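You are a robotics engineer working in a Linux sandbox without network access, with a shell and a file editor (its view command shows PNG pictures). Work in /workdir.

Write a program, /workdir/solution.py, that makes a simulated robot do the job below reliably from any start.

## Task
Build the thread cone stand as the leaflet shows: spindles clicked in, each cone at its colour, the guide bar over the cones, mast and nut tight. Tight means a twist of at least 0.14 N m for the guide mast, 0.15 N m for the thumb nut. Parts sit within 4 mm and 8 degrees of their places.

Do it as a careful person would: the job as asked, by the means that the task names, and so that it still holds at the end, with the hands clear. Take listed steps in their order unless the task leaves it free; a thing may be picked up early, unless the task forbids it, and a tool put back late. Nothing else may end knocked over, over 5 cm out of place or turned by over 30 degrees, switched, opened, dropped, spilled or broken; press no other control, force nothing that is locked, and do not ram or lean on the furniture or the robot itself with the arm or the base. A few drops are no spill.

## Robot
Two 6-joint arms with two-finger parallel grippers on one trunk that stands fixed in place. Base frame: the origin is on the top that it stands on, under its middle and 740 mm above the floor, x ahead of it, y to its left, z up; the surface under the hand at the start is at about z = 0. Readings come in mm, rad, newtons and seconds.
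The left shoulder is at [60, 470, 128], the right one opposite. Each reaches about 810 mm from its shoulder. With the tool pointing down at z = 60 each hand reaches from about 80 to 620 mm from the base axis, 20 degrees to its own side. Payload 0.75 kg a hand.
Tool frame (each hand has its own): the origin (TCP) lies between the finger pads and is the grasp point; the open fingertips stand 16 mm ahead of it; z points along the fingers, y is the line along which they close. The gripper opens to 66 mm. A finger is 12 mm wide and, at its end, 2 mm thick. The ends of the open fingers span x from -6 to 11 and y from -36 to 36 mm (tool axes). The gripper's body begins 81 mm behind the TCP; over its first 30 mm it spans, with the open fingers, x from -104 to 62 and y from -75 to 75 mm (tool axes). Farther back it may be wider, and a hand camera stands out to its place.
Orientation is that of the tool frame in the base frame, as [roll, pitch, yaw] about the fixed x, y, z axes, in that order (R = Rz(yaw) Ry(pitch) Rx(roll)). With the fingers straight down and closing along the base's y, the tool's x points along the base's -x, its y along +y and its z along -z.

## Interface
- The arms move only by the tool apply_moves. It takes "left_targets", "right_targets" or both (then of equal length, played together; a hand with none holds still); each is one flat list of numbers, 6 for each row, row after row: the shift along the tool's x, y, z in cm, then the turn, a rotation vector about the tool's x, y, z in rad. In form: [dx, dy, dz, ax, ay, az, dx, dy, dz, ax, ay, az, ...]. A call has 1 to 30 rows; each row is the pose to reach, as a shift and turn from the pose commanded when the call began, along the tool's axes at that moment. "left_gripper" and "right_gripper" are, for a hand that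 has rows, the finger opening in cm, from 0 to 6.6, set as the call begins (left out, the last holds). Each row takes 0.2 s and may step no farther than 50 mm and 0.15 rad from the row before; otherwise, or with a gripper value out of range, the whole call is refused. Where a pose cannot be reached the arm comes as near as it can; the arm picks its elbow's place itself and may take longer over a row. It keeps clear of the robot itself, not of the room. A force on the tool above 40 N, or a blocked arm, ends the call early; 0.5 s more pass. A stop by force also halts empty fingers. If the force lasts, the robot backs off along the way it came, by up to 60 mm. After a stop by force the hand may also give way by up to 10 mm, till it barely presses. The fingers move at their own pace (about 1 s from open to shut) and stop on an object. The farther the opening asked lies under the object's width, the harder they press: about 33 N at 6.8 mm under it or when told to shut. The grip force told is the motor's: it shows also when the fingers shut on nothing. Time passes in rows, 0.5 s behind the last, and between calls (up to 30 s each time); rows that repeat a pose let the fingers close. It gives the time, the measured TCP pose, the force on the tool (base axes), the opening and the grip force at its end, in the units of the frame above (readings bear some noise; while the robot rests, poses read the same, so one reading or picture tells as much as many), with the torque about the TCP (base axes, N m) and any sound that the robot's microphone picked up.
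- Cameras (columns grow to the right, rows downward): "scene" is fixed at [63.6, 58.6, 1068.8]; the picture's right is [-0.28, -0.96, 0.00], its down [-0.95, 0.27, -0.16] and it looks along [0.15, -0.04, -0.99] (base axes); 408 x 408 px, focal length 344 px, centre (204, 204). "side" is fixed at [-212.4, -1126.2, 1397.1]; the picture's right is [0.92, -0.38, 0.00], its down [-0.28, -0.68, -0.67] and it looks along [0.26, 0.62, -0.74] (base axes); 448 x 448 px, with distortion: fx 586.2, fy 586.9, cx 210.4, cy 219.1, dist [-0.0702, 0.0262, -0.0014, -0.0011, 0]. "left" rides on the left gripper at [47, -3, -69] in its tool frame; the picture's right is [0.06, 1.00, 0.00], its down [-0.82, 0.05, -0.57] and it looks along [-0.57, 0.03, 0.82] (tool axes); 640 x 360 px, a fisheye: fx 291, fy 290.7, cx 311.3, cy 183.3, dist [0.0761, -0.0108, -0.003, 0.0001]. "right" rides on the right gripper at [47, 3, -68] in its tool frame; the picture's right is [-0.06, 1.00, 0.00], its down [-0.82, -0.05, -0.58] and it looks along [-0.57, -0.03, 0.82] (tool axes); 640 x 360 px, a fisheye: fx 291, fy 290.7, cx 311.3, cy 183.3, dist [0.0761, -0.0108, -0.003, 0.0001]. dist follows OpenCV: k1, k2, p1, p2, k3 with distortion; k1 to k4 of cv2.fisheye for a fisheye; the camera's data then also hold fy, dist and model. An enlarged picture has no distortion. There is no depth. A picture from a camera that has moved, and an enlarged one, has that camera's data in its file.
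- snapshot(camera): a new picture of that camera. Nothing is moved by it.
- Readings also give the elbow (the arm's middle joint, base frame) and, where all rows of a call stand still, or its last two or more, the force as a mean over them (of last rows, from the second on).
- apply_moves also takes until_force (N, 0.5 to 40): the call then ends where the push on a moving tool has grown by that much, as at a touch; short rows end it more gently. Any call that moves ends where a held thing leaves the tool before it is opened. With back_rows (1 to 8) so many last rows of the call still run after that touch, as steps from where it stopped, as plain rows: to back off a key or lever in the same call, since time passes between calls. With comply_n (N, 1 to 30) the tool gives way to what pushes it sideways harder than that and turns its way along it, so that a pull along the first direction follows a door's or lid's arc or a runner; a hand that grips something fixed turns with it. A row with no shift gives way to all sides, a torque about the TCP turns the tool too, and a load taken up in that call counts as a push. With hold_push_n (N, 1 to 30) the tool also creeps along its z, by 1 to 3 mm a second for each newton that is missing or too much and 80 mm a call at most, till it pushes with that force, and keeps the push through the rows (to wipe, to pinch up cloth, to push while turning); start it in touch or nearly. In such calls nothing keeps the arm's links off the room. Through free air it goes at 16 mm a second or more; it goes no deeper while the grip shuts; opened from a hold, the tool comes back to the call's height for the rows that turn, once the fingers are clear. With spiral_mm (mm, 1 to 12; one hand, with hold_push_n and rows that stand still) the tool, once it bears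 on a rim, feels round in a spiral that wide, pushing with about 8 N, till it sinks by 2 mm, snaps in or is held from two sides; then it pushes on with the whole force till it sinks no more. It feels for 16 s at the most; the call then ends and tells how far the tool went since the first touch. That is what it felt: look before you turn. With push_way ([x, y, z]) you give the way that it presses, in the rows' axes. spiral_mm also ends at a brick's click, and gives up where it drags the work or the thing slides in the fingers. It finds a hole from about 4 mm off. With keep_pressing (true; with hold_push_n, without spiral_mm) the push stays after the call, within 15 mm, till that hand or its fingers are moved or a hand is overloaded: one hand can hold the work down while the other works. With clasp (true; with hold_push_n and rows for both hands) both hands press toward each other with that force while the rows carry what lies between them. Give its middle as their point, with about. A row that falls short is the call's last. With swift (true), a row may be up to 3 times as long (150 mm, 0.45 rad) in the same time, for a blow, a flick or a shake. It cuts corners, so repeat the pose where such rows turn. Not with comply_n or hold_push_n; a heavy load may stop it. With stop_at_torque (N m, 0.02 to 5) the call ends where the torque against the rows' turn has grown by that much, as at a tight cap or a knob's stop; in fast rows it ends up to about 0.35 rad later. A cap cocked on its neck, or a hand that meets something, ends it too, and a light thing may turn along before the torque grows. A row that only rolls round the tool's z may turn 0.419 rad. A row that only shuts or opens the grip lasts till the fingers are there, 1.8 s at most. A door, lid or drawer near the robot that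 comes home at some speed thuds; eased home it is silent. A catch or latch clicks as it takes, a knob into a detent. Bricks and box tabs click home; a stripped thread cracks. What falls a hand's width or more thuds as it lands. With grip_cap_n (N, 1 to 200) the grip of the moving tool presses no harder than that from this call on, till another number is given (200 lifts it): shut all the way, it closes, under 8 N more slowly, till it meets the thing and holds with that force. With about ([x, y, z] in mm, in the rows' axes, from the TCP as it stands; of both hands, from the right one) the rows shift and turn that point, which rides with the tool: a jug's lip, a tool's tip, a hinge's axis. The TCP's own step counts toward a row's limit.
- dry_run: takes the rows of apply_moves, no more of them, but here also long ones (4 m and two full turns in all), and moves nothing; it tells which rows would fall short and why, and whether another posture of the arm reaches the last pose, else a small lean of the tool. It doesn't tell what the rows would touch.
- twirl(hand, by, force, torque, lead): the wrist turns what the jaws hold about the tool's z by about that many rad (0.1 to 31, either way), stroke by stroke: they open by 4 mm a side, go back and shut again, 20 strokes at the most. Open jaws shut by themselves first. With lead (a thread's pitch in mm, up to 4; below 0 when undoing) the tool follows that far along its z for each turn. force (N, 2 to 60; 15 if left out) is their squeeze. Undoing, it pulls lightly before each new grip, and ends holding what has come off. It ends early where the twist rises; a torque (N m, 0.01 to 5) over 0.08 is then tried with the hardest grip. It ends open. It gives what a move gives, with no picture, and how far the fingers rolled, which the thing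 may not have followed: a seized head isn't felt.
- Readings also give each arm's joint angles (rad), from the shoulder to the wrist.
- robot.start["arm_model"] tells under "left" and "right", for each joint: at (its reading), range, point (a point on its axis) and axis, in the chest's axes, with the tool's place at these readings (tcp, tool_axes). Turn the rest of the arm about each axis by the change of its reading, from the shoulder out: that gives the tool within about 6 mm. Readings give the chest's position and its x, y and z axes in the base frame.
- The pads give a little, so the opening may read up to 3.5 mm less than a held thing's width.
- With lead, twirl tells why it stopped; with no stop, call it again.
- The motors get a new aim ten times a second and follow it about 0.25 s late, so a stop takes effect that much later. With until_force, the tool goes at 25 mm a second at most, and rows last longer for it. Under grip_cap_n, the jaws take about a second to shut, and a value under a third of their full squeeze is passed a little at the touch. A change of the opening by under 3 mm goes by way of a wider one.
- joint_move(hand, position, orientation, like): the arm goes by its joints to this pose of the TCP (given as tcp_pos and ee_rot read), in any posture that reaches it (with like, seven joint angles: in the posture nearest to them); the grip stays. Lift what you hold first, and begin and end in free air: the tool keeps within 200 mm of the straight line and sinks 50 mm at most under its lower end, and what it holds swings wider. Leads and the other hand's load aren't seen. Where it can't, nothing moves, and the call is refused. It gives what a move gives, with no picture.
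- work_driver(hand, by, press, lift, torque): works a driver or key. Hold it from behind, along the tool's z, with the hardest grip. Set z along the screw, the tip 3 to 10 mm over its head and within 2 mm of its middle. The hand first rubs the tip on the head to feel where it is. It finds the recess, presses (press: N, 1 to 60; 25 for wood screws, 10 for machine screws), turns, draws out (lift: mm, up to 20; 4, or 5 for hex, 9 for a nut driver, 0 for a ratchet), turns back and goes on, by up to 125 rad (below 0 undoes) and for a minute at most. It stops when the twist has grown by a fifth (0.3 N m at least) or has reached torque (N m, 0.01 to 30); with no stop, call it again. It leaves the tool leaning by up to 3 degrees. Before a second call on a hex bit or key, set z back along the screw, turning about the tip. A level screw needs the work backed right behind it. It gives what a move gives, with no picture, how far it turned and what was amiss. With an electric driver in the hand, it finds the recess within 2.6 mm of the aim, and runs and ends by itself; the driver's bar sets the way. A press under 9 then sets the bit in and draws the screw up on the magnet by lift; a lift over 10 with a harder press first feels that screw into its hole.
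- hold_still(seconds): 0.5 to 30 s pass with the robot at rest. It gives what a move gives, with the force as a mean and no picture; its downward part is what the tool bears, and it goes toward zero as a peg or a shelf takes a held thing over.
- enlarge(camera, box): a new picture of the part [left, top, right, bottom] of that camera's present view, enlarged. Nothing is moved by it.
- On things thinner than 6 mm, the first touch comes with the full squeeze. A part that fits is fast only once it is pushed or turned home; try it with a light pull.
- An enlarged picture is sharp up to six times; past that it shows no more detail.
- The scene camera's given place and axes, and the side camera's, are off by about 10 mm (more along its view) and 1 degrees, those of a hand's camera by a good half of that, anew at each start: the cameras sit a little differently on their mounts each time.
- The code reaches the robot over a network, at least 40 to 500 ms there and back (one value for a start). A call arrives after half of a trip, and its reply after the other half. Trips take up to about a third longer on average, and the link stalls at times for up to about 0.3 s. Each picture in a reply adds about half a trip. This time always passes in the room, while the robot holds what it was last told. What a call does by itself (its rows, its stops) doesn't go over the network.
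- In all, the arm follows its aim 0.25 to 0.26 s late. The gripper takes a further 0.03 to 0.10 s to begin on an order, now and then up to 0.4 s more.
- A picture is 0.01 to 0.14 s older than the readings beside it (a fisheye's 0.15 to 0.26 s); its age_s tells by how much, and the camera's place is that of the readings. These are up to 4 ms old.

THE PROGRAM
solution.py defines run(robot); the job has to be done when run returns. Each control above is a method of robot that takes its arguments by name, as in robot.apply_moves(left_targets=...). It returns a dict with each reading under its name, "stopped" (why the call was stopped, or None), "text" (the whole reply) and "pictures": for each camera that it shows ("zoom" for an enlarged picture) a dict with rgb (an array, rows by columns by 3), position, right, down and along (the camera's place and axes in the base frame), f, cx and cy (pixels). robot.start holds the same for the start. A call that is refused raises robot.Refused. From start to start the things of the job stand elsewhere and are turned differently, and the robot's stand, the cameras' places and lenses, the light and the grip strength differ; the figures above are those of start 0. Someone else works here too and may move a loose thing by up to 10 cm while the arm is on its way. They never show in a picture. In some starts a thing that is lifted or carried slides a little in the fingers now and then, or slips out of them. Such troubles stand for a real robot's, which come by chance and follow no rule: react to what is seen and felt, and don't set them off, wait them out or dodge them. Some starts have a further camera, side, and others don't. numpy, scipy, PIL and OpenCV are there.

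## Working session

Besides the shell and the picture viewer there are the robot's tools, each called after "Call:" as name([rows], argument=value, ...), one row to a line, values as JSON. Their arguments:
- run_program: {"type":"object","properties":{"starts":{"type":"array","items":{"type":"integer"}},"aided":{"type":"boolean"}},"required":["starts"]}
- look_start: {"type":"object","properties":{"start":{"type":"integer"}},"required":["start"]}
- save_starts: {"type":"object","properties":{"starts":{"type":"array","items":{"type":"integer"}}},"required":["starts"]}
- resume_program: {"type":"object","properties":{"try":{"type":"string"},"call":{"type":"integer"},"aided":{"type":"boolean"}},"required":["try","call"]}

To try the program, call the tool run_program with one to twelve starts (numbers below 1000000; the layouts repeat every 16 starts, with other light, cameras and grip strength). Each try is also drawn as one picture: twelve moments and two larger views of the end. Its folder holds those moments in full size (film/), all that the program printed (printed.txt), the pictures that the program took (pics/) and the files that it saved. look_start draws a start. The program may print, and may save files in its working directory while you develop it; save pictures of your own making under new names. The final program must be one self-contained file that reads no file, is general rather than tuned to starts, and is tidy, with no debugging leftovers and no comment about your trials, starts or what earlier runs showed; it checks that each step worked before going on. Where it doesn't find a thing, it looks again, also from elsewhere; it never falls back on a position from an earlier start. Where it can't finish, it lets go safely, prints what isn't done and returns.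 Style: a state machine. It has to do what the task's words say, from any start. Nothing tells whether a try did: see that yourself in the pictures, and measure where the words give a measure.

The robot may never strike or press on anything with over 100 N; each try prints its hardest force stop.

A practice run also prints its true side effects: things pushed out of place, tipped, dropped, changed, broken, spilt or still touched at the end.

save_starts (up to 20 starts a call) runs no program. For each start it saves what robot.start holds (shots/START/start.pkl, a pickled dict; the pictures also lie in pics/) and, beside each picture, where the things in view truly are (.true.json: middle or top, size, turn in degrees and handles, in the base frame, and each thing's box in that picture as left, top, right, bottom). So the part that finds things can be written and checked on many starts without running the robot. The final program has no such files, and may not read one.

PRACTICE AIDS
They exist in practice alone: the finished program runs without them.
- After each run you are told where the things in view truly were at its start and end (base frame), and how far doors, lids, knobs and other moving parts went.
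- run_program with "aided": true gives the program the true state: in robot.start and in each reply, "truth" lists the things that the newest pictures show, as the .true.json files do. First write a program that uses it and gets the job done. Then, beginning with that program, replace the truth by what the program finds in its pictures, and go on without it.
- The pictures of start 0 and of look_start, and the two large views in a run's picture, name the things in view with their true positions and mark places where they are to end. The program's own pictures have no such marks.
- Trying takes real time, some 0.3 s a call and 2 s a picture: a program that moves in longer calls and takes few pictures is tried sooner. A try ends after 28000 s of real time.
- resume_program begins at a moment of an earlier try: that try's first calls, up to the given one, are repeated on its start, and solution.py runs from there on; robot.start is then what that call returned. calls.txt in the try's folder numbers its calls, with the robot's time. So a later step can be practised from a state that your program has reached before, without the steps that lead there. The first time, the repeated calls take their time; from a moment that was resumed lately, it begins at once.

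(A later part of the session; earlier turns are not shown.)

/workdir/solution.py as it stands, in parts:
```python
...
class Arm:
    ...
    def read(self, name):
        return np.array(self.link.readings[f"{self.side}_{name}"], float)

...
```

```bash
cd /workdir && cat src/j_survey.py
```

```text
# ---------------------------------------------------------------- finding things

TABLE = ((-100, 600), (-620, 600))


def table_view(link, camera):
    """A sharp picture of the table, pieced together from enlarged parts of a fixed camera's view."""
    view = link.picture(camera)
    points = grid(*(np.arange(*limits, 20) for limits in TABLE), [0, 90])
    uv = view.project(points)
    uv = uv[view.inside(uv)]
    zoom, low = 1.05 / view.scale(points.mean(0)), uv.min(0)
    counts = np.ceil(np.ptp(uv, axis=0) / view.size * zoom - 0.2)
    side = np.ceil((np.ptp(uv, axis=0) / counts).max()) + 3
    corners = np.clip(low + grid(*map(np.arange, counts)) * (side - 3), 0, view.size - side).round()
    coarse = cv2.resize(view.rgb, None, fx=zoom, fy=zoom, interpolation=cv2.INTER_CUBIC).clip(0, 255)
    view.rgb, view.size = coarse.copy(), np.array(coarse.shape[1::-1])
    view.focal, view.centre = view.focal * zoom, view.centre * zoom
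    for corner in corners:
        if ((uv > corner) & (uv < corner + side)).all(1).sum() > 12:
            tile = link.picture(camera, [*corner, *(corner + side)])
            scale = view.focal / tile.focal
            warp = np.c_[np.diag(scale), view.centre - scale * tile.centre]
            sharp = cv2.warpAffine(tile.rgb, warp, coarse.shape[1::-1], flags=cv2.INTER_CUBIC, borderMode=cv2.BORDER_REPLICATE)
            inside = cv2.warpAffine(np.ones(tile.rgb.shape[:2], np.float32), warp, coarse.shape[1::-1]) > 0.99
            view.rgb[inside] = (sharp[inside] * np.median((coarse[inside] + 1) / (sharp[inside].clip(0) + 1), 0)).clip(0, 255)
    return view


def colour_misfit(seen, wanted):
    """How unlike logarithmic colours are to a wanted one; brightness counts less than hue."""
    off = seen - np.log(np.asarray(wanted, np.float32) + 10)
    brightness = off.mean(-1)
    return np.hypot(length(off - brightness[..., None]) / 0.12, brightness / 0.45)


class Finder:
    """Finds things in one located view."""

    SURE, EXPECTED = 0.45, 0.37

    def __init__(self, layout, view):
        self.layout, self.view = layout, view
        smooth = cv2.GaussianBlur(view.rgb, (0, 0), 1.0)
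        self.colours = np.log(smooth * np.exp(np.log(BASE_COLOUR) - layout.base_colour(view)) + 10).astype(np.float32)
        self.scale = view.scale(view.on_level(view.size / 2, 0.0))
        small = cv2.resize(smooth, None, fx=0.25 / self.scale, fy=0.25 / self.scale, interpolation=cv2.INTER_AREA).astype(np.uint8)
        ground = cv2.resize(cv2.medianBlur(small, 37), smooth.shape[1::-1]).astype(np.float32)
        self.odd = np.minimum(length(np.log(smooth + 20) - np.log(ground + 20)) / 0.25, 1)
        self.news = np.ones_like(self.odd)
        spots = grid(*(np.arange(*limits, 3) for limits in TABLE), [0])
        spots = spots[view.inside(view.project(spots), -20) & (unit(spots - view.eye) @ view.T[:3, 2] > 0.5)]
        self.spots = spots[gaps(layout.fixtures(), np.c_[spots + 10 * UP, np.full(len(spots), 3.0)][:, None]) > 0]

    def colour(self, points):
        return np.median(sample(self.colours, self.view.project(points)), -2)

    def known(self):
        """1 where the picture shows a thing that is known."""
        known = np.zeros_like(self.odd)
        for shape, T in self.layout.solids():
            points = carry(T, shape.hull)
            if shape is not BASE and (carry(inverse(self.view.T), points)[:, 2] > 10).all():
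                cv2.fillConvexPoly(known, cv2.convexHull(self.view.project(points).round().astype(np.int32)), 1)
        return known

    def compare(self, colours, known):
        """Marks as news what differs from an earlier picture, or was covered in it."""
        change = self.colours - colours
        change = length(change - cv2.blur(change, (151, 151))) / 0.1
        self.news = np.maximum(np.clip(change - 0.5, 0, 1), known).astype(np.float32)

    def stances(self, shape, tilts, raised=0.0):
        """Ways for a shape to rest, each some poses over the origin and the spots to which they may be shifted."""
        local = carry(inverse(self.layout.mat), self.spots)[:, :2]
        beyond = (np.abs(local) - MAT_HALF).max(1)
        spots = self.spots + np.outer(self.layout.level(self.spots) + raised, UP)
        stances = []
        for tilt in np.radians(tilts):
            if 0 < tilt < 1:
                for azimuth in np.arange(4) * np.pi / 2:
                    outward = about(2, azimuth)[:2, 0]
                    at_edge = (np.abs(local @ outward - MAT_HALF @ np.abs(outward) - 7) < 12) & (beyond < 19)
                    stances.append(([shape.resting(0, 0, 0, azimuth + yaw_of(self.layout.mat), tilt)], self.spots[at_edge]))
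            elif np.sin(tilt) < 0.1 and isinstance(shape, Round):
                stances.append(([shape.resting(0, 0, 0, 0, tilt)], spots[(beyond < 0) | (beyond > shape.radius_at(0.1) - 5)]))
            else:
                count = int(2 * np.pi * shape.reach / 10)
                stances.append(([shape.resting(0, 0, 0, 2 * np.pi * k / count, tilt) for k in range(count)], spots))
        return stances

    def guesses(self, part, stances, weight=1.0):
        """Poses at which the part's outline and colour show, the likeliest first."""
        view, shape, evidence = self.view, part.shape, weight * self.odd * (1 - self.known())
        if part.colour:
            evidence *= np.clip(2 - colour_misfit(self.colours, part.colour), 0, 1).astype(np.float32)
        size = int(np.clip(1.5 * shape.radius_at(0.1) * self.scale, 5, 40))
        nearby, filled, guesses = cv2.blur(evidence, (size, size)), [], []
        for poses, spots in stances:
            spots = spots[sample(nearby, view.project(spots + carry(poses[0], shape.middle))) > 0.12]
            filled += [(T, spots, sample(evidence, view.project(spots[:, None] + carry(T, shape.body))).mean(1)) for T in poses]
        least = max([0.2] + [0.35 * share.max(initial=0) for _, _, share in filled])
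        for T, spots, share in filled:
            kept = np.argsort(-share)[:min((share > least).sum(), 30000 // len(filled))]
            spots, share = spots[kept], share[kept]
            cell = np.unique(np.floor(spots[:, :2] / (0.2 * view.eye[2])), axis=0, return_inverse=True)[1].ravel()
            for k in np.unique(cell):
                poses = shifted(T, spots[cell == k])
                sighting = Sighting(shape, shifted(T, spots[cell == k].mean(0)), view, whole=True)
                merit = sighting.likeness(poses, 2.0) / max(sighting.weights.sum(), 1) + 0.15 * share[cell == k]
                for _ in range(4):
                    best = merit.argmax()
                    guesses.append((merit[best], poses[best]))
                    merit[length(poses[:, :3, 3] - poses[best, :3, 3]) < shape.radius] = -1
        return [T for merit, T in sorted(guesses, key=lambda guess: -guess[0]) if merit > 0.3]

    def shown(self, shape, T):
        """The share of a shape's edges that this view would show."""
        return Sighting(shape, T, self.view).weights.sum() / max(Sighting(shape, T, self.view, whole=True).weights.sum(), 1)

    def fit(self, part, T):
        """The score of the pose near T that suits the picture best, and that pose."""
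        shape = part.shape
        T, agreed, _ = fit_shape(shape, T, shape.wobble(T, 2.5, 0.05), [self.view], 300)
        sighting = Sighting(shape, T, self.view)
        likeness = sighting.likeness(T[None], 0.8)[0] / max(sighting.weights.sum(), 1)
        score = (agreed + likeness) / 2 * min(self.shown(shape, T) + 0.25, 1)
        if part.colour:
            score -= 0.2 * max(colour_misfit(self.colour(carry(T, shape.body)), part.colour) - 0.6, 0)
        misled = sum(kind is part.kind and shape.apart(T, other) < 15 for kind, other in self.layout.misled)
        return score - 0.04 * misled ** 2, T

    def find(self, parts, guesses, least=SURE):
        """Gives lost parts of one look the best of the guessed poses that are borne out."""
        shape, tried, fits = parts[0].shape, [], []
        self.view.covers = self.layout.solids()
        taken = [carry(part.T, shape.middle) for part in self.layout.parts if part.shape is shape and part.T is not None]
        for T in guesses:
            middle = carry(T, shape.middle)
            if sum(length(middle - other) < max(shape.radius, 15) for other in tried) < 3 and len(tried) < 4 + 4 * len(parts):
                tried.append(middle)
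                fits.append(self.fit(parts[0], T))
        for score, T in sorted(fits, key=lambda fit: -fit[0]):
            lost, middle = [part for part in parts if part.T is None], carry(T, shape.middle)
            if lost and score > least and all(length(middle - other) > 1.6 * shape.radius for other in taken):
                lost[0].T, lost[0].doubt = T, 3.0
                taken.append(middle)

    def clutter(self):
        """Posts that cover the big coloured things beside the mat."""
        x, y = (np.arange(low - 100, high + 100, 5) for low, high in TABLE)
        points = grid(x, y, [30])
        uv = self.view.project(points)
        hues = sample(self.colours, uv)
        hues -= hues.mean(1, keepdims=True)
        beyond = (np.abs(carry(inverse(self.layout.mat), points)[:, :2]) - MAT_HALF).max(1)
        beside = self.view.inside(uv) & (beyond > 0) & (sample(self.known(), uv) < 0.5)
        coloured = beside & (length(hues - np.median(hues[beside & (beyond < 60)], 0)) > 0.3)
        coloured = cv2.morphologyEx(coloured.reshape(len(x), len(y)).astype(np.uint8), cv2.MORPH_CLOSE, np.ones((3, 3)))
        depth = 5 * cv2.distanceTransform(np.pad(coloured, 1), cv2.DIST_L2, 5)[1:-1, 1:-1].ravel()
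        open_, posts = (depth > 31) & (beyond < 150), []
        while open_.any() and len(posts) < 10:
            k = np.where(open_, depth - 0.1 * beyond, -np.inf).argmax()
            posts.append(post(*points[k, :2], depth[k] + 8, min(depth[k] + 10, 65)))
            open_ &= length(points - points[k]) > depth[k]
        return posts


class Surveyor:
    """Keeps the layout up to date from pictures of the table."""

    DOUBT = np.diag(np.r_[[15.0] * 3, [0.02] * 3] ** 2)

    def __init__(self, layout):
        self.layout = layout
        self.cameras, self.backgrounds = {}, {}

    def anchor(self, view, doubt):
        """Finds base and mat for the first time, and reads the labels. False if they do not show."""
        layout, told = self.layout, view.T
        score, layout.base = layout.search_base(view, flat_pose(300, 0, 0), 200, span(np.pi, 0.04))
        if score > 0.6 and layout.fit_marks(view, np.sqrt(np.diag(doubt))):
            layout.fit_edges(view, doubt)
            layout.mat = layout.search_mat(view)[1]
            _, base, on_base, on_mat = layout.fit_edges(view, doubt, 4.0, (7, 7, 4, 2.5))
            if on_base > 25 and on_mat > 100:
                back = pose(about(2, difference(told, view.T)[5]))
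                back = shifted(back, (told[:3, 3] - carry(back, view.eye)) * [1, 1, 0])
                layout.base, layout.mat, view.T = back @ base, back @ layout.mat, back @ view.T
                self.read_labels(Finder(layout, view))
                return True
        layout.base = layout.mat = None
        return False

    def read_labels(self, finder):
        seen = np.array([finder.colour(carry(self.layout.base, grid(span(3, 3) - 38, span(12, 4) + y, [BASE_TOP]))) for y in SEATS])
        order = linear_sum_assignment(np.array([colour_misfit(seen, colour) for colour in THREAD_COLOURS.values()]).T)[1]
        self.layout.list_seats({y: list(THREAD_COLOURS)[k] for y, k in zip(SEATS, order)})

    def follow_base(self, view):
        """Finds the base again, in a view whose pose is known."""
        layout = self.layout
        score, base = layout.search_base(view, layout.base, 120, span(0.8, 0.04))
        if score > 0.6 and BASE.apart(base, layout.base) > 8:
            layout.move_base(base)
        _, base, on_base, _ = layout.fit_edges(view, 0.01 * self.DOUBT, 3.0, (7, 7, 4, 2.5))
        if on_base > 25:
            layout.move_base(base)

    def survey(self, camera, view):
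        """Takes in a fixed camera's picture."""
        layout = self.layout
        if camera in self.cameras:
            view.T = self.cameras[camera]
            self.follow_base(view)
        elif not (self.anchor(view, self.DOUBT) if layout.base is None else layout.locate(view, self.DOUBT) is not None):
            return
        self.cameras[camera] = view.T
        finder = Finder(layout, view)
        if camera in self.backgrounds:
            finder.compare(*self.backgrounds[camera])
        self.take_stock(finder, camera in self.backgrounds)
        self.backgrounds.setdefault(camera, (finder.colours, finder.known()))
        if camera == "scene":
            layout.clutter = finder.clutter()

    def wanted(self):
        """The lost parts, in groups that look alike."""
        lost = self.layout.lost()
        return [[part for part in lost if str(part) == look] for look in dict.fromkeys(map(str, lost))]

    def places(self, parts):
        """Where parts may stand that are not on the table: in the rack or, once handled, on an open seat."""
        layout, kind, rack = self.layout, parts[0].kind, self.layout.part("rack").T
        places = [rack @ pose(p=(0, y, 4)) for y in RACK_HOLES] if kind.name == "spindle" and rack is not None else []
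        seats = [seat for seat in layout.seats if seat.kind is kind and not seat.part and any(part.failures for part in parts)]
        return places + [layout.seat_pose(seat, kind.rest + kind.thread) for seat in seats]

    def take_stock(self, finder, may_have_fallen):
        """Checks the loose parts in view, and looks for those that are lost or have gone."""
        layout, gone = self.layout, {}
        for part in layout.parts:
            finder.view.covers = layout.solids(part)
            if part.T is not None and not part.seat and finder.shown(part.shape, part.T) > 0.6:
                score, T = finder.fit(part, part.T)
                if score < finder.EXPECTED or part.shape.apart(T, part.T) > 6:
                    gone[part], part.T = part.T, None
        for parts in self.wanted():
            finder.find(parts, self.places(parts), finder.EXPECTED)
            if any(part.T is None for part in parts):
                kind = parts[0].kind
                finder.find(parts, finder.guesses(parts[0], finder.stances(kind.shape, kind.usual, kind.raised)))
        for parts in self.wanted() if may_have_fallen else ():
            kind = parts[0].kind
            finder.find(parts, finder.guesses(parts[0], finder.stances(kind.shape, kind.fallen), finder.news))
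        for part, T in gone.items():
            if part.T is None:
                part.T = T
        layout.note_holders()
```

```bash
cd /workdir && ./build.sh dev/dj.py && python -c "import ast;ast.parse(open('solution.py').read())" && cat dev/dj.py | head -150 && cat build.sh && cat tmp/s.sh
```

```text
import os, pickle, sys, time, traceback
np.set_printoptions(linewidth=220,precision=1,suppress=True)
LOG=[]; STATE=['']; NOTES=open('notes.txt','a')
class Counter:
    def __init__(s,robot,n=0): s.__dict__.update(_r=robot,n=n,start=robot.start,Refused=robot.Refused,truth=robot.start.get('truth'))
    def __getattr__(s,name):
        f=getattr(s._r,name)
        def g(**k):
            s.n+=1; r=f(**k)
            if r.get('truth'): s.truth=r['truth']
            new={k:v for k,v in r.items() if not k.startswith(('left','right','chest')) and k not in('time_s','text','pictures','truth','stopped')}
            if name=='dry_run' and 'short' in r['text']: note('  DRY',r['text'][:150])
            if r.get('heard') or r.get('stopped'): note('  reply',name,r.get('heard'),(r.get('stopped') or '')[:75])
            return r
        return g
def note(*a):
    print(f'[{JOB.link.robot.n if JOB else 0}]',*a,file=NOTES,flush=True)
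JOB=None
def _name(shape): return next((k for k,o in globals().items() if o is shape),None)
_picture=Link.picture
def picture(self,camera,box=None):
    v=_picture(self,camera,box); v.n=self.robot.n; v.file=f"{v.n:03d}_{camera if box is None else 'zoom'}.png"; v.state=STATE[0]; v.fits=[]; v.camera=camera
    v.q={h.side:h.q for h in JOB.hands}.get(camera); flush(); LOG.append(v); return v
Link.picture=picture
def flush():
    for i,v in enumerate(LOG[:-8]):
        if not isinstance(v,dict): LOG[i]=slim(v)
def slim(v):
    if isinstance(v,dict): return v
    d={k:x for k,x in v.__dict__.items() if k not in('rgb','cache')}; d['covers']=[(_name(s),T) for s,T in v.covers]; return d
_fit_shape=fit_shape
def fit_shape(shape,prior,spread,views,*a,**k):
    r=_fit_shape(shape,prior,spread,views,*a,**k); d=difference(r[0],prior)
    if hasattr(views[0],'fits'): views[0].fits.append((_name(shape),prior,spread,r[0],r[1]))
    if STATE[0] not in('survey','search'):
        rel=inverse(JOB.layout.base)@r[0]
        note('  fit',_name(shape),'%.2f'%r[1],'moved',d[:3],np.degrees(d[3:]),'at',rel[:3,3],np.degrees(rel[:2,2]),'sd',length(r[2][:3]).round(2).tolist())
    return r
_fit_edges=Bench.fit_edges
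def fit_edges(self,view,doubt,*a,**k):
    T=view.T; r=_fit_edges(self,view,doubt,*a,**k); d=difference(view.T,T); view.edges=r[2:]; view.predicted=T
    note('  look',r[2:],d[:3],np.degrees(d[3:]),'sd %.1f'%np.sqrt(np.diag(doubt)[:3].max()),'base',r[1][:2,3],'%.2f'%np.degrees(yaw_of(r[1]))); return r
Bench.fit_edges=fit_edges
TRACE=[]
def tracing(name):
    f=getattr(Arm,name)
    def g(self,*a,**k):
        r=f(self,*a,**k); p=carry(inverse(JOB.layout.base),self.held[:3,3] if self.part else self.tool[:3,3]); TRACE.append(f"{name[:2]}{p[0]:.1f},{p[1]:.1f},{p[2]:.1f}"+(f"(F{self.force[2]:.0f})" if name=='sink' else '')); return r
    setattr(Arm,name,g)
for _n in('steer','sink','glide'): tracing(_n)
_follow=Arm.follow
def follow(self,path,grip=None,free=True,**k):
    _follow(self,path,grip,free,**k)
    if free and len(path) and np.abs(path[-1]-self.q).max()>.022: note('  MISS',(path[-1]-self.q)*1000,self.learnt_lag.ravel()*1000)
Arm.follow=follow
_twist=Hand.twist
def twist(self):
    r=_twist(self); TRACE.append('%.2f:%.2f'%(self.q[5],r)); return r
Hand.twist=twist
def traced(cls,name):
    f=getattr(cls,name)
    def g(self,*a,**k):
        del TRACE[:-1]
        try: r=f(self,*a,**k)
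        except Trouble: note(' ',name,'FAILED',*TRACE); raise
        note(' ',name,r if r is not None else '',*TRACE,'tw %.2f'%_twist(self) if name=='stroke' else ''); return r
    setattr(cls,name,g)
for _n in('feed','lower','click','settle','stroke'): traced(Hand,_n)
_fingers=Arm.fingers
def fingers(self,opening,*a,**k):
    _fingers(self,opening,*a,**k)
    if opening==0: note('  shut',self.width,self.read('finger_force'))
Arm.fingers=fingers
_take=Surveyor.take_stock
def take_stock(self,finder,*a):
    L=self.layout; before={p:p.T for p in L.parts}; t=time.process_time(); _take(self,finder,*a); n=JOB.link.robot.n
    note('  stock %.0fs'%(time.process_time()-t),'lost',*map(str,L.lost()),'|',*[f"{p}:{p.T[:3,3]},{np.degrees(tilt_of(p.T)):.0f}".replace('  ',' ') for p in L.parts if p.T is not None and (before[p] is None or p.shape.apart(before[p],p.T)>5)])
    im=np.ascontiguousarray(finder.view.rgb[:,:,::-1].clip(0,255).astype(np.uint8)); cv2.imwrite(f'table_{n}.jpg',im,[cv2.IMWRITE_JPEG_QUALITY,97])
    pickle.dump({k:x for k,x in finder.view.__dict__.items() if k in('size','focal','centre','fisheye','told','T','hand')},open(f'table_{n}.pkl','wb'))
    for s,T in L.solids():
        for u in finder.view.project(carry(T,Sighting(s,T,finder.view,True).points)): cv2.circle(im,tuple(np.clip(u,-9,5000).round().astype(int).tolist()),0,(255,0,255),-1)
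    cv2.imwrite(f'stock_{n}.jpg',im)
Surveyor.take_stock=take_stock
_ffit=Finder.fit
def ffit(self,part,T):
    r=_ffit(self,part,T)
    if r[0]>.3 and JOB.troubles: note('    try',part,'%.2f'%r[0],r[1][:3,3],'%.0f'%np.degrees(tilt_of(r[1])))
    return r
Finder.fit=ffit
def checkpoint(job,state):
    G=globals(); named={id(v):k for k,v in G.items() if (isinstance(v,type) and v.__module__==View.__module__) or (k.isupper() and k!='JOB' and type(v).__module__==View.__module__)}
    for k,v in KINDS.items():
        named[id(v)]='@kind:'+k
    class P(pickle.Pickler):
        def persistent_id(s,o):
            if o is job.link.robot: return '@robot'
            if o is job.layout.pictures: return '@pictures'
            if any(o is h.lens.rgb for h in job.hands): return '@none'
            for c,b in job.surveyor.backgrounds.items():
                if o is b:
                    f=os.path.abspath(f'bg_{c}.pkl')
                    if not os.path.exists(f): pickle.dump([x.astype(np.float16) for x in b],open(f,'wb'))
                    return '@bg:'+c
            if isinstance(o,dict) and 'pictures' in o and o is job.link.readings: return '@readings'
            return named.get(id(o))
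    for h in job.hands: h.newest=(None,None)
    with open(f'ck_{job.link.robot.n}.pkl','wb') as f: pickle.dump((job.link.robot.n,state.__name__,{k:v for k,v in job.link.readings.items() if k!='pictures'}),f); P(f).dump(job)
def restore(path,robot):
    with open(path,'rb') as f:
        n,state,readings=pickle.load(f); c=Counter(robot,n)
        class U(pickle.Unpickler):
            def persistent_load(s,k):
                return tuple(x.astype(np.float32) for x in pickle.load(open(os.path.dirname(path)+f'/bg_{k[4:]}.pkl','rb'))) if k.startswith('@bg:') else c if k=='@robot' else None if k=='@none' else readings if k=='@readings' else Bench().pictures if k=='@pictures' else KINDS[k[6:]] if k.startswith('@kind:') else globals()[k]
        job=U(f).load()
    return job,getattr(job,state)
def tru(name,cam='scene'):
    return [(t['centre'],t.get('tilt'),t['yaw']) for t in JOB.link.robot.snapshot(camera=cam).get('truth',[]) if name in t['name']]
RESUME=None; UNTIL=None
def run(robot):
    global JOB
    if RESUME: JOB,state=restore('/workdir/runs/'+RESUME,robot)
    else: JOB=Job(Counter(robot)); state=JOB.begin
    t0=time.time()
    def wrap(name):
        f=getattr(Job,name)
        def g(self):
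            STATE[0]=name; checkpoint(self,g); t=self.transfer
            if UNTIL and UNTIL(self,name): return None
            note(name.upper(),'t=%.0f'%self.link.readings['time_s'],'real %.0f'%(time.time()-t0),f"{t.hand.side} {t.part} -> {t.seat} h={t.grasp.height} lean={np.degrees(t.grasp.lean):.0f}" if name=='pick' else '')
            try: return f(self)
            except Trouble as e: note('TROUBLE',e); raise
            except Exception as e: note('ERROR',traceback.format_exc()); raise
        g.__name__=name; setattr(Job,name,g)
    for name in('begin','survey','search','calibrate','choose','pick','set_down','place','let_go','inspect','straighten','fasten','recover','carry_on','put_away','finish','give_up'):
        if hasattr(Job,name): wrap(name)
    try: JOB.run(getattr(JOB,state.__name__))
    finally:
        pickle.dump([slim(v) for v in LOG],open('views.pkl','wb'))
        print('calls',JOB.link.robot.n,'real %.0f'%(time.time()-t0),'done',sum(s.done for s in JOB.layout.seats),'troubles',JOB.troubles)
#!/bin/bash
# build.sh [experiment files...] : concatenates src (and experiments) into solution.py
cd /workdir; cat src/*.py "$@" > solution.py; python -c "import ast;ast.parse(open('solution.py').read())"
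s () 
{ 
    grep -v "  look\|    try\|CHOOSE\|CALIBRATE\|RECOVER" runs/$1/notes.txt | awk -F'[][]' -v a=$2 -v b=$3 '$2>=a && $2<=b' | cut -c1-${4:-210}
}
```

Call:
run_program(starts=[59,62,66,67,68,69,70,71,72,73])

```text
start 59: the program ran to its end; ended at 1227 s after 682 calls; force stops 0; side effects: none; picture: runs/031_start59/film.png
truly, at the start (base frame, mm): cone adapter middle [99.0, 319.0, 17.0], turned 137.0 degrees; cone adapter middle [162.0, -21.0, 26.0], turned -19.0 degrees; cone adapter middle [410.0, 151.0, 26.0], turned 117.0 degrees; cone adapter middle [162.0, 97.0, 26.0], turned -62.0 degrees; overlocker cone middle [215.0, -450.0, 50.0], turned -74.0 degrees; overlocker cone middle [309.0, -400.0, 50.0], turned 169.0 degrees; overlocker cone middle [173.0, -293.0, 50.0], turned 25.0 degrees; overlocker cone middle [317.0, -285.0, 50.0], turned -83.0 degrees; thread guide bar middle [405.0, -100.0, 24.0], turned -90.0 degrees; steel spindle middle [210.0, 262.0, 53.0], turned -90.0 degrees; steel spindle middle [210.0, 217.0, 53.0], turned -90.0 degrees; steel spindle middle [210.0, 172.0, 53.0], turned -90.0 degrees; steel spindle middle [210.0, 127.0, 53.0], turned -90.0 degrees; guide mast middle [390.0, 100.0, 93.0], turned -90.0 degrees; thumb nut middle [356.0, -173.0, 17.0], turned -21.0 degrees; cone stand base middle [270.0, -90.0, 23.0], turned -90.0 degrees
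truly, at the end (base frame, mm): cone adapter middle [270.0, -40.0, 42.0], turned -43.0 degrees; cone adapter middle [270.0, -209.0, 42.0], turned -49.0 degrees; cone adapter middle [270.0, 27.0, 42.0], turned 0.0 degrees; cone adapter middle [270.0, -140.0, 42.0], turned 18.0 degrees; overlocker cone middle [270.0, 28.0, 74.0], turned -133.0 degrees; overlocker cone middle [270.0, -40.0, 74.0], turned 99.0 degrees; overlocker cone middle [270.0, -140.0, 74.0], turned 52.0 degrees; overlocker cone middle [269.0, -209.0, 74.0], turned -72.0 degrees; thread guide bar middle [270.0, -90.0, 180.0], turned 90.0 degrees; steel spindle middle [270.0, 27.0, 53.0], turned -91.0 degrees; steel spindle middle [270.0, -41.0, 53.0], turned 162.0 degrees; steel spindle middle [270.0, -141.0, 53.0], turned -31.0 degrees; steel spindle middle [270.0, -209.0, 53.0], turned 17.0 degrees; guide mast middle [270.0, -91.0, 109.0], turned -109.0 degrees; thumb nut middle [270.0, -91.0, 192.0], turned -168.0 degrees; red top middle [426.0, 418.0, 32.0], its own corners (two of the hem, then the upper outer ends) [[430.0, 339.0, 1.0], [422.0, 411.0, 1.0], [524.0, 467.0, 1.0], [349.0, 363.0, 1.0]], the middle of its top edge [448.0, 502.0, 5.0], 21% lying open
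pick: the fingers did not close on the red cone
The stand is built.
calls 682 real 1485 done 15 troubles 1

start 62: the program ran to its end; ended at 1240 s after 683 calls; force stops 0; side effects: none; picture: runs/031_start62/film.png
truly, at the start (base frame, mm): cone adapter middle [311.0, 191.0, 26.0], turned -7.0 degrees; cone adapter middle [459.0, 240.0, 26.0], turned 171.0 degrees; cone adapter middle [325.0, 342.0, 26.0], turned 41.0 degrees; cone adapter middle [188.0, 60.0, 21.0], turned 36.0 degrees; overlocker cone middle [147.0, -307.0, 20.0], turned 63.0 degrees; overlocker cone middle [377.0, -364.0, 50.0], turned 149.0 degrees; overlocker cone middle [279.0, -280.0, 50.0], turned -90.0 degrees; overlocker cone middle [350.0, -265.0, 50.0], turned -90.0 degrees; thread guide bar middle [455.0, -50.0, 24.0], turned -90.0 degrees; steel spindle middle [260.0, 312.0, 53.0], turned -90.0 degrees; steel spindle middle [260.0, 267.0, 53.0], turned -90.0 degrees; steel spindle middle [260.0, 222.0, 53.0], turned -90.0 degrees; steel spindle middle [260.0, 177.0, 53.0], turned -90.0 degrees; guide mast middle [440.0, 150.0, 93.0], turned -90.0 degrees; thumb nut middle [498.0, -164.0, 17.0], turned 92.0 degrees; cone stand base middle [320.0, -40.0, 23.0], turned -90.0 degrees
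truly, at the end (base frame, mm): cone adapter middle [320.0, -90.0, 42.0], turned 113.0 degrees; cone adapter middle [320.0, 78.0, 42.0], turned 131.0 degrees; cone adapter middle [321.0, 10.0, 42.0], turned 160.0 degrees; cone adapter middle [320.0, -158.0, 42.0], turned -106.0 degrees; overlocker cone middle [321.0, 77.0, 74.0], turned -31.0 degrees; overlocker cone middle [322.0, 9.0, 74.0], turned -131.0 degrees; overlocker cone middle [319.0, -89.0, 74.0], turned -60.0 degrees; overlocker cone middle [320.0, -158.0, 74.0], turned 158.0 degrees; thread guide bar middle [321.0, -41.0, 180.0], turned -90.0 degrees; steel spindle middle [320.0, 10.0, 53.0], turned -31.0 degrees; steel spindle middle [320.0, 78.0, 53.0], turned -100.0 degrees; steel spindle middle [320.0, -90.0, 53.0], turned -8.0 degrees; steel spindle middle [320.0, -158.0, 53.0], turned 11.0 degrees; guide mast middle [320.0, -40.0, 109.0], turned -109.0 degrees; thumb nut middle [320.0, -40.0, 192.0], turned 28.0 degrees; red top middle [476.0, 468.0, 32.0], its own corners (two of the hem, then the upper outer ends) [[480.0, 389.0, 1.0], [472.0, 461.0, 1.0], [574.0, 517.0, 1.0], [399.0, 413.0, 1.0]], the middle of its top edge [498.0, 552.0, 5.0], 21% lying open
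The stand is built.
calls 683 real 1432 done 15 troubles 0

start 66: the program ran to its end; ended at 1335 s after 707 calls; force stops 0; side effects: none; picture: runs/031_start66/film.png
truly, at the start (base frame, mm): cone adapter middle [468.0, 258.0, 22.0], turned -104.0 degrees; cone adapter middle [80.0, -35.0, 17.0], turned 159.0 degrees; cone adapter middle [335.0, 208.0, 26.0], turned 63.0 degrees; cone adapter middle [405.0, 300.0, 26.0], turned -5.0 degrees; overlocker cone middle [192.0, -336.0, 50.0], turned 144.0 degrees; overlocker cone middle [334.0, -486.0, 20.0], turned -9.0 degrees; overlocker cone middle [181.0, -247.0, 50.0], turned 28.0 degrees; overlocker cone middle [289.0, -288.0, 50.0], turned 16.0 degrees; thread guide bar middle [405.0, -50.0, 24.0], turned -90.0 degrees; steel spindle middle [210.0, 312.0, 53.0], turned -90.0 degrees; steel spindle middle [210.0, 267.0, 53.0], turned -90.0 degrees; steel spindle middle [210.0, 222.0, 53.0], turned -90.0 degrees; steel spindle middle [210.0, 177.0, 53.0], turned -90.0 degrees; guide mast middle [390.0, 150.0, 93.0], turned -90.0 degrees; thumb nut middle [423.0, -228.0, 17.0], turned -112.0 degrees; cone stand base middle [270.0, -40.0, 23.0], turned -90.0 degrees
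truly, at the end (base frame, mm): cone adapter middle [270.0, 77.0, 42.0], turned 85.0 degrees; cone adapter middle [270.0, -159.0, 42.0], turned 171.0 degrees; cone adapter middle [271.0, 9.0, 42.0], turned -157.0 degrees; cone adapter middle [270.0, -91.0, 42.0], turned 79.0 degrees; overlocker cone middle [271.0, 77.0, 74.0], turned 174.0 degrees; overlocker cone middle [272.0, 9.0, 74.0], turned 136.0 degrees; overlocker cone middle [271.0, -92.0, 74.0], turned 28.0 degrees; overlocker cone middle [269.0, -159.0, 74.0], turned 27.0 degrees; thread guide bar middle [271.0, -40.0, 180.0], turned -90.0 degrees; steel spindle middle [270.0, 77.0, 53.0], turned -100.0 degrees; steel spindle middle [270.0, -91.0, 53.0], turned -120.0 degrees; steel spindle middle [270.0, 9.0, 53.0], turned 170.0 degrees; steel spindle middle [270.0, -159.0, 53.0], turned -33.0 degrees; guide mast middle [270.0, -41.0, 109.0], turned -109.0 degrees; thumb nut middle [270.0, -41.0, 192.0], turned -70.0 degrees; red top middle [426.0, 468.0, 32.0], its own corners (two of the hem, then the upper outer ends) [[430.0, 389.0, 1.0], [422.0, 461.0, 1.0], [524.0, 517.0, 1.0], [349.0, 413.0, 1.0]], the middle of its top edge [448.0, 552.0, 5.0], 21% lying open
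pick: the adapter is not where it was
The stand is built.
calls 707 real 1544 done 15 troubles 1

start 67: the program ran to its end; ended at 1239 s after 710 calls; force stops 0; side effects: none; picture: runs/031_start67/film.png
truly, at the start (base frame, mm): cone adapter middle [464.0, 296.0, 26.0], turned 12.0 degrees; cone adapter middle [324.0, 184.0, 26.0], turned -84.0 degrees; cone adapter middle [192.0, 313.0, 22.0], turned 56.0 degrees; cone adapter middle [150.0, -15.0, 17.0], turned 174.0 degrees; overlocker cone middle [131.0, -314.0, 41.0], turned 27.0 degrees; overlocker cone middle [343.0, -380.0, 50.0], turned -14.0 degrees; overlocker cone middle [240.0, -243.0, 50.0], turned -50.0 degrees; overlocker cone middle [376.0, -269.0, 50.0], turned 69.0 degrees; thread guide bar middle [455.0, -50.0, 24.0], turned -90.0 degrees; steel spindle middle [260.0, 312.0, 53.0], turned -90.0 degrees; steel spindle middle [260.0, 267.0, 53.0], turned -90.0 degrees; steel spindle middle [260.0, 222.0, 53.0], turned -90.0 degrees; steel spindle middle [260.0, 177.0, 53.0], turned -90.0 degrees; guide mast middle [440.0, 150.0, 93.0], turned -90.0 degrees; thumb nut middle [400.0, -135.0, 17.0], turned -7.0 degrees; cone stand base middle [320.0, -40.0, 23.0], turned -90.0 degrees
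truly, at the end (base frame, mm): cone adapter middle [320.0, 77.0, 42.0], turned -17.0 degrees; cone adapter middle [319.0, -91.0, 42.0], turned 15.0 degrees; cone adapter middle [320.0, 8.0, 42.0], turned -125.0 degrees; cone adapter middle [320.0, -159.0, 42.0], turned 144.0 degrees; overlocker cone middle [320.0, 78.0, 74.0], turned 157.0 degrees; overlocker cone middle [320.0, 7.0, 74.0], turned 117.0 degrees; overlocker cone middle [319.0, -92.0, 74.0], turned -30.0 degrees; overlocker cone middle [320.0, -160.0, 74.0], turned 89.0 degrees; thread guide bar middle [321.0, -41.0, 180.0], turned -91.0 degrees; steel spindle middle [320.0, 9.0, 53.0], turned -31.0 degrees; steel spindle middle [320.0, 77.0, 53.0], turned -111.0 degrees; steel spindle middle [320.0, -91.0, 53.0], turned 2.0 degrees; steel spindle middle [320.0, -159.0, 53.0], turned -11.0 degrees; guide mast middle [320.0, -41.0, 109.0], turned -111.0 degrees; thumb nut middle [320.0, -41.0, 192.0], turned 85.0 degrees; red top middle [476.0, 468.0, 32.0], its own corners (two of the hem, then the upper outer ends) [[480.0, 389.0, 1.0], [472.0, 461.0, 1.0], [574.0, 517.0, 1.0], [399.0, 413.0, 1.0]], the middle of its top edge [498.0, 552.0, 5.0], 21% lying open
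pick: the adapter is not where it was
The stand is built.
calls 710 real 1500 done 15 troubles 1

start 68: the program ran to its end; ended at 1331 s after 734 calls; force stops 0; side effects: none; picture: runs/031_start68/film.png
truly, at the start (base frame, mm): cone adapter middle [491.0, 309.0, 26.0], turned -25.0 degrees; cone adapter middle [343.0, 454.0, 26.0], turned 137.0 degrees; cone adapter middle [340.0, 389.0, 26.0], turned 25.0 degrees; cone adapter middle [115.0, 344.0, 17.0], turned -176.0 degrees; overlocker cone middle [123.0, -311.0, 41.0], turned -87.0 degrees; overlocker cone middle [365.0, -244.0, 50.0], turned -22.0 degrees; overlocker cone middle [282.0, -202.0, 50.0], turned 35.0 degrees; overlocker cone middle [350.0, -165.0, 50.0], turned -90.0 degrees; thread guide bar middle [455.0, 50.0, 24.0], turned -90.0 degrees; steel spindle middle [260.0, 412.0, 53.0], turned -90.0 degrees; steel spindle middle [260.0, 367.0, 53.0], turned -90.0 degrees; steel spindle middle [260.0, 322.0, 53.0], turned -90.0 degrees; steel spindle middle [260.0, 277.0, 53.0], turned -90.0 degrees; guide mast middle [440.0, 250.0, 93.0], turned -90.0 degrees; thumb nut middle [475.0, -138.0, 17.0], turned -176.0 degrees; red top middle [476.0, 568.0, 32.0], its own corners (two of the hem, then the upper outer ends) [[480.0, 489.0, 1.0], [472.0, 561.0, 1.0], [574.0, 617.0, 1.0], [399.0, 513.0, 1.0]], the middle of its top edge [498.0, 652.0, 5.0], 21% lying open
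truly, at the end (base frame, mm): cone adapter middle [320.0, -57.0, 42.0], turned -75.0 degrees; cone adapter middle [320.0, 10.0, 42.0], turned 67.0 degrees; cone adapter middle [320.0, 111.0, 42.0], turned 135.0 degrees; cone adapter middle [320.0, 178.0, 42.0], turned 55.0 degrees; overlocker cone middle [320.0, 178.0, 74.0], turned 2.0 degrees; overlocker cone middle [320.0, 110.0, 74.0], turned -111.0 degrees; overlocker cone middle [320.0, 9.0, 74.0], turned 46.0 degrees; overlocker cone middle [320.0, -57.0, 74.0], turned 40.0 degrees; thread guide bar middle [321.0, 60.0, 180.0], turned -91.0 degrees; steel spindle middle [320.0, -58.0, 53.0], turned 20.0 degrees; steel spindle middle [320.0, 10.0, 53.0], turned 70.0 degrees; steel spindle middle [320.0, 110.0, 53.0], turned -40.0 degrees; steel spindle middle [320.0, 178.0, 53.0], turned -98.0 degrees; guide mast middle [320.0, 60.0, 109.0], turned -111.0 degrees; thumb nut middle [320.0, 60.0, 192.0], turned -124.0 degrees; red top middle [476.0, 568.0, 32.0], its own corners (two of the hem, then the upper outer ends) [[480.0, 489.0, 1.0], [472.0, 561.0, 1.0], [574.0, 617.0, 1.0], [399.0, 513.0, 1.0]], the middle of its top edge [498.0, 652.0, 5.0], 21% lying open
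The stand is built.
calls 734 real 1536 done 15 troubles 0

start 69: the program ran to its end; ended at 1559 s after 787 calls; force stops 0; side effects: none; picture: runs/031_start69/film.png
truly, at the start (base frame, mm): cone adapter middle [325.0, 208.0, 26.0], turned 48.0 degrees; cone adapter middle [303.0, 374.0, 22.0], turned 148.0 degrees; cone adapter middle [305.0, 274.0, 26.0], turned 42.0 degrees; cone adapter middle [150.0, 61.0, 17.0], turned 22.0 degrees; overlocker cone middle [247.0, -411.0, 50.0], turned -177.0 degrees; overlocker cone middle [316.0, -498.0, 20.0], turned 179.0 degrees; overlocker cone middle [124.0, -294.0, 41.0], turned -29.0 degrees; overlocker cone middle [357.0, -313.0, 50.0], turned -119.0 degrees; thread guide bar middle [455.0, -50.0, 24.0], turned -90.0 degrees; steel spindle middle [260.0, 312.0, 53.0], turned -90.0 degrees; steel spindle middle [260.0, 267.0, 53.0], turned -90.0 degrees; steel spindle middle [260.0, 222.0, 53.0], turned -90.0 degrees; steel spindle middle [260.0, 177.0, 53.0], turned -90.0 degrees; guide mast middle [440.0, 150.0, 93.0], turned -90.0 degrees; thumb nut middle [430.0, -225.0, 17.0], turned -90.0 degrees; cone stand base middle [320.0, -40.0, 23.0], turned -90.0 degrees
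truly, at the end (base frame, mm): cone adapter middle [321.0, -90.0, 42.0], turned 176.0 degrees; cone adapter middle [320.0, 78.0, 42.0], turned -4.0 degrees; cone adapter middle [320.0, 10.0, 42.0], turned 151.0 degrees; cone adapter middle [320.0, -159.0, 42.0], turned -25.0 degrees; overlocker cone middle [320.0, 78.0, 74.0], turned 12.0 degrees; overlocker cone middle [321.0, 11.0, 74.0], turned -111.0 degrees; overlocker cone middle [321.0, -91.0, 74.0], turned -38.0 degrees; overlocker cone middle [319.0, -159.0, 74.0], turned -99.0 degrees; thread guide bar middle [320.0, -40.0, 180.0], turned -90.0 degrees; steel spindle middle [320.0, 10.0, 53.0], turned -11.0 degrees; steel spindle middle [320.0, 78.0, 53.0], turned -100.0 degrees; steel spindle middle [320.0, -90.0, 53.0], turned -20.0 degrees; steel spindle middle [320.0, -158.0, 53.0], turned -1.0 degrees; guide mast middle [320.0, -40.0, 109.0], turned -111.0 degrees; thumb nut middle [320.0, -40.0, 192.0], turned -28.0 degrees; red top middle [476.0, 468.0, 32.0], its own corners (two of the hem, then the upper outer ends) [[480.0, 389.0, 1.0], [472.0, 461.0, 1.0], [574.0, 517.0, 1.0], [399.0, 413.0, 1.0]], the middle of its top edge [498.0, 552.0, 5.0], 21% lying open
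pick: the fingers did not close on the adapter
pick: something is in the way of the fingers
pick: something is in the way of the fingers
The stand is built.
calls 787 real 1710 done 15 troubles 3

start 70: the program ran to its end; ended at 1231 s after 712 calls; force stops 0; side effects: none; picture: runs/031_start70/film.png
truly, at the start (base frame, mm): cone adapter middle [167.0, 355.0, 17.0], turned -158.0 degrees; cone adapter middle [165.0, 79.0, 26.0], turned -28.0 degrees; cone adapter middle [143.0, 189.0, 22.0], turned 134.0 degrees; cone adapter middle [145.0, 281.0, 23.0], turned -157.0 degrees; overlocker cone middle [54.0, -326.0, 41.0], turned -141.0 degrees; overlocker cone middle [270.0, -458.0, 50.0], turned 59.0 degrees; overlocker cone middle [208.0, -329.0, 50.0], turned -175.0 degrees; overlocker cone middle [300.0, -315.0, 50.0], turned -90.0 degrees; thread guide bar middle [405.0, -100.0, 24.0], turned -90.0 degrees; steel spindle middle [210.0, 262.0, 53.0], turned -90.0 degrees; steel spindle middle [210.0, 217.0, 53.0], turned -90.0 degrees; steel spindle middle [210.0, 172.0, 53.0], turned -90.0 degrees; steel spindle middle [210.0, 127.0, 53.0], turned -90.0 degrees; guide mast middle [390.0, 100.0, 93.0], turned -90.0 degrees; thumb nut middle [411.0, -264.0, 17.0], turned -169.0 degrees; red top middle [426.0, 418.0, 32.0], its own corners (two of the hem, then the upper outer ends) [[430.0, 339.0, 1.0], [422.0, 411.0, 1.0], [524.0, 467.0, 1.0], [349.0, 363.0, 1.0]], the middle of its top edge [448.0, 502.0, 5.0], 21% lying open
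truly, at the end (base frame, mm): cone adapter middle [270.0, -40.0, 42.0], turned -18.0 degrees; cone adapter middle [270.0, -208.0, 42.0], turned -58.0 degrees; cone adapter middle [270.0, 28.0, 42.0], turned -92.0 degrees; cone adapter middle [270.0, -140.0, 42.0], turned 171.0 degrees; overlocker cone middle [271.0, 29.0, 74.0], turned 39.0 degrees; overlocker cone middle [270.0, -40.0, 74.0], turned 9.0 degrees; overlocker cone middle [271.0, -140.0, 74.0], turned -166.0 degrees; overlocker cone middle [270.0, -208.0, 74.0], turned -69.0 degrees; thread guide bar middle [271.0, -89.0, 180.0], turned 90.0 degrees; steel spindle middle [270.0, 28.0, 53.0], turned -100.0 degrees; steel spindle middle [270.0, -40.0, 53.0], turned 151.0 degrees; steel spindle middle [270.0, -140.0, 53.0], turned -30.0 degrees; steel spindle middle [270.0, -208.0, 53.0], turned 0.0 degrees; guide mast middle [270.0, -90.0, 109.0], turned -120.0 degrees; thumb nut middle [270.0, -90.0, 192.0], turned 134.0 degrees; red top middle [426.0, 418.0, 32.0], its own corners (two of the hem, then the upper outer ends) [[430.0, 339.0, 1.0], [422.0, 411.0, 1.0], [524.0, 467.0, 1.0], [349.0, 363.0, 1.0]], the middle of its top edge [448.0, 502.0, 5.0], 21% lying open
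The stand is built.
calls 712 real 1473 done 15 troubles 0

start 71: the program ran to its end; ended at 1475 s after 767 calls; force stops 0; side effects: none; picture: runs/031_start71/film.png
truly, at the start (base frame, mm): cone adapter middle [292.0, 320.0, 23.0], turned 26.0 degrees; cone adapter middle [142.0, 141.0, 22.0], turned -36.0 degrees; cone adapter middle [130.0, 351.0, 17.0], turned 77.0 degrees; cone adapter middle [157.0, 82.0, 26.0], turned 68.0 degrees; overlocker cone middle [195.0, -445.0, 50.0], turned -80.0 degrees; overlocker cone middle [277.0, -422.0, 50.0], turned -108.0 degrees; overlocker cone middle [215.0, -315.0, 50.0], turned -90.0 degrees; overlocker cone middle [300.0, -315.0, 50.0], turned -90.0 degrees; thread guide bar middle [405.0, -100.0, 24.0], turned -90.0 degrees; steel spindle middle [210.0, 262.0, 53.0], turned -90.0 degrees; steel spindle middle [210.0, 217.0, 53.0], turned -90.0 degrees; steel spindle middle [210.0, 172.0, 53.0], turned -90.0 degrees; steel spindle middle [210.0, 127.0, 53.0], turned -90.0 degrees; guide mast middle [390.0, 100.0, 93.0], turned -90.0 degrees; thumb nut middle [434.0, -288.0, 17.0], turned -177.0 degrees; red top middle [426.0, 418.0, 32.0], its own corners (two of the hem, then the upper outer ends) [[430.0, 339.0, 1.0], [422.0, 411.0, 1.0], [524.0, 467.0, 1.0], [349.0, 363.0, 1.0]], the middle of its top edge [448.0, 502.0, 5.0], 21% lying open
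truly, at the end (base frame, mm): cone adapter middle [270.0, -139.0, 42.0], turned 99.0 degrees; cone adapter middle [270.0, 28.0, 42.0], turned 86.0 degrees; cone adapter middle [270.0, -40.0, 42.0], turned -144.0 degrees; cone adapter middle [270.0, -208.0, 42.0], turned 35.0 degrees; overlocker cone middle [270.0, 28.0, 74.0], turned -179.0 degrees; overlocker cone middle [269.0, -39.0, 74.0], turned -179.0 degrees; overlocker cone middle [270.0, -139.0, 74.0], turned -71.0 degrees; overlocker cone middle [270.0, -209.0, 74.0], turned 19.0 degrees; thread guide bar middle [271.0, -89.0, 180.0], turned -90.0 degrees; steel spindle middle [270.0, 28.0, 53.0], turned -101.0 degrees; steel spindle middle [270.0, -40.0, 53.0], turned 151.0 degrees; steel spindle middle [270.0, -140.0, 53.0], turned -32.0 degrees; steel spindle middle [270.0, -208.0, 53.0], turned 3.0 degrees; guide mast middle [270.0, -90.0, 109.0], turned -112.0 degrees; thumb nut middle [270.0, -90.0, 192.0], turned -106.0 degrees; red top middle [426.0, 418.0, 32.0], its own corners (two of the hem, then the upper outer ends) [[430.0, 339.0, 1.0], [422.0, 411.0, 1.0], [524.0, 467.0, 1.0], [349.0, 363.0, 1.0]], the middle of its top edge [448.0, 502.0, 5.0], 21% lying open
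The stand is built.
calls 767 real 1661 done 15 troubles 0

start 72: the program ran to its end; ended at 1210 s after 706 calls; force stops 0; side effects: none; picture: runs/031_start72/film.png
truly, at the start (base frame, mm): cone adapter middle [192.0, 242.0, 22.0], turned 37.0 degrees; cone adapter middle [120.0, 32.0, 17.0], turned -35.0 degrees; cone adapter middle [456.0, 225.0, 26.0], turned 64.0 degrees; cone adapter middle [322.0, 237.0, 26.0], turned 7.0 degrees; overlocker cone middle [308.0, -424.0, 50.0], turned -70.0 degrees; overlocker cone middle [356.0, -339.0, 50.0], turned -69.0 degrees; overlocker cone middle [240.0, -272.0, 50.0], turned -136.0 degrees; overlocker cone middle [350.0, -265.0, 50.0], turned -90.0 degrees; thread guide bar middle [455.0, -50.0, 24.0], turned -90.0 degrees; steel spindle middle [260.0, 312.0, 53.0], turned -90.0 degrees; steel spindle middle [260.0, 267.0, 53.0], turned -90.0 degrees; steel spindle middle [260.0, 222.0, 53.0], turned -90.0 degrees; steel spindle middle [260.0, 177.0, 53.0], turned -90.0 degrees; guide mast middle [440.0, 150.0, 93.0], turned -90.0 degrees; thumb nut middle [469.0, -238.0, 17.0], turned 47.0 degrees; cone stand base middle [320.0, -40.0, 23.0], turned -90.0 degrees
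truly, at the end (base frame, mm): cone adapter middle [320.0, -91.0, 42.0], turned -145.0 degrees; cone adapter middle [320.0, -159.0, 42.0], turned -103.0 degrees; cone adapter middle [320.0, 77.0, 42.0], turned 47.0 degrees; cone adapter middle [320.0, 9.0, 42.0], turned 148.0 degrees; overlocker cone middle [321.0, 77.0, 74.0], turned -122.0 degrees; overlocker cone middle [319.0, 8.0, 74.0], turned 137.0 degrees; overlocker cone middle [320.0, -92.0, 74.0], turned -127.0 degrees; overlocker cone middle [320.0, -160.0, 74.0], turned -1.0 degrees; thread guide bar middle [320.0, -40.0, 180.0], turned -90.0 degrees; steel spindle middle [320.0, 78.0, 53.0], turned -99.0 degrees; steel spindle middle [320.0, -90.0, 53.0], turned 79.0 degrees; steel spindle middle [320.0, 10.0, 53.0], turned 131.0 degrees; steel spindle middle [320.0, -158.0, 53.0], turned 0.0 degrees; guide mast middle [320.0, -40.0, 109.0], turned -131.0 degrees; thumb nut middle [320.0, -40.0, 192.0], turned 100.0 degrees; red top middle [476.0, 468.0, 32.0], its own corners (two of the hem, then the upper outer ends) [[480.0, 389.0, 1.0], [472.0, 461.0, 1.0], [574.0, 517.0, 1.0], [399.0, 413.0, 1.0]], the middle of its top edge [498.0, 552.0, 5.0], 21% lying open
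The stand is built.
calls 706 real 1457 done 15 troubles 0

start 73: the program ran to its end; ended at 1479 s after 669 calls; force stops 0; side effects: none; picture: runs/031_start73/film.png
truly, at the start (base frame, mm): cone adapter middle [496.0, 189.0, 26.0], turned 44.0 degrees; cone adapter middle [229.0, -127.0, 26.0], turned -175.0 degrees; cone adapter middle [337.0, 129.0, 26.0], turned -105.0 degrees; cone adapter middle [191.0, 61.0, 22.0], turned -162.0 degrees; overlocker cone middle [270.0, -448.0, 50.0], turned -103.0 degrees; overlocker cone middle [383.0, -413.0, 50.0], turned 27.0 degrees; overlocker cone middle [173.0, -288.0, 41.0], turned -137.0 degrees; overlocker cone middle [343.0, -289.0, 50.0], turned 81.0 degrees; thread guide bar middle [455.0, -100.0, 24.0], turned -90.0 degrees; steel spindle middle [260.0, 262.0, 53.0], turned -90.0 degrees; steel spindle middle [260.0, 217.0, 53.0], turned -90.0 degrees; steel spindle middle [260.0, 172.0, 53.0], turned -90.0 degrees; steel spindle middle [260.0, 127.0, 53.0], turned -90.0 degrees; guide mast middle [440.0, 100.0, 93.0], turned -90.0 degrees; thumb nut middle [402.0, -177.0, 17.0], turned -28.0 degrees; cone stand base middle [320.0, -90.0, 23.0], turned -90.0 degrees
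truly, at the end (base frame, mm): cone adapter middle [320.0, 27.0, 42.0], turned 25.0 degrees; cone adapter middle [319.0, -208.0, 42.0], turned 154.0 degrees; cone adapter middle [320.0, -41.0, 42.0], turned -25.0 degrees; cone adapter middle [320.0, -141.0, 42.0], turned -176.0 degrees; overlocker cone middle [319.0, 27.0, 74.0], turned -30.0 degrees; overlocker cone middle [320.0, -42.0, 74.0], turned -33.0 degrees; overlocker cone middle [319.0, -142.0, 74.0], turned -147.0 degrees; overlocker cone middle [319.0, -208.0, 74.0], turned 91.0 degrees; thread guide bar middle [320.0, -90.0, 180.0], turned -90.0 degrees; steel spindle middle [320.0, 28.0, 53.0], turned -100.0 degrees; steel spindle middle [320.0, -40.0, 53.0], turned 149.0 degrees; steel spindle middle [320.0, -140.0, 53.0], turned -13.0 degrees; steel spindle middle [320.0, -208.0, 53.0], turned 24.0 degrees; guide mast middle [320.0, -90.0, 109.0], turned -92.0 degrees; thumb nut middle [320.0, -90.0, 192.0], turned 56.0 degrees; red top middle [476.0, 418.0, 32.0], its own corners (two of the hem, then the upper outer ends) [[480.0, 339.0, 1.0], [472.0, 411.0, 1.0], [574.0, 467.0, 1.0], [399.0, 363.0, 1.0]], the middle of its top edge [498.0, 502.0, 5.0], 21% lying open
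pick: the fingers did not close on the cream cone
The stand is built.
calls 669 real 1630 done 15 troubles 1
```

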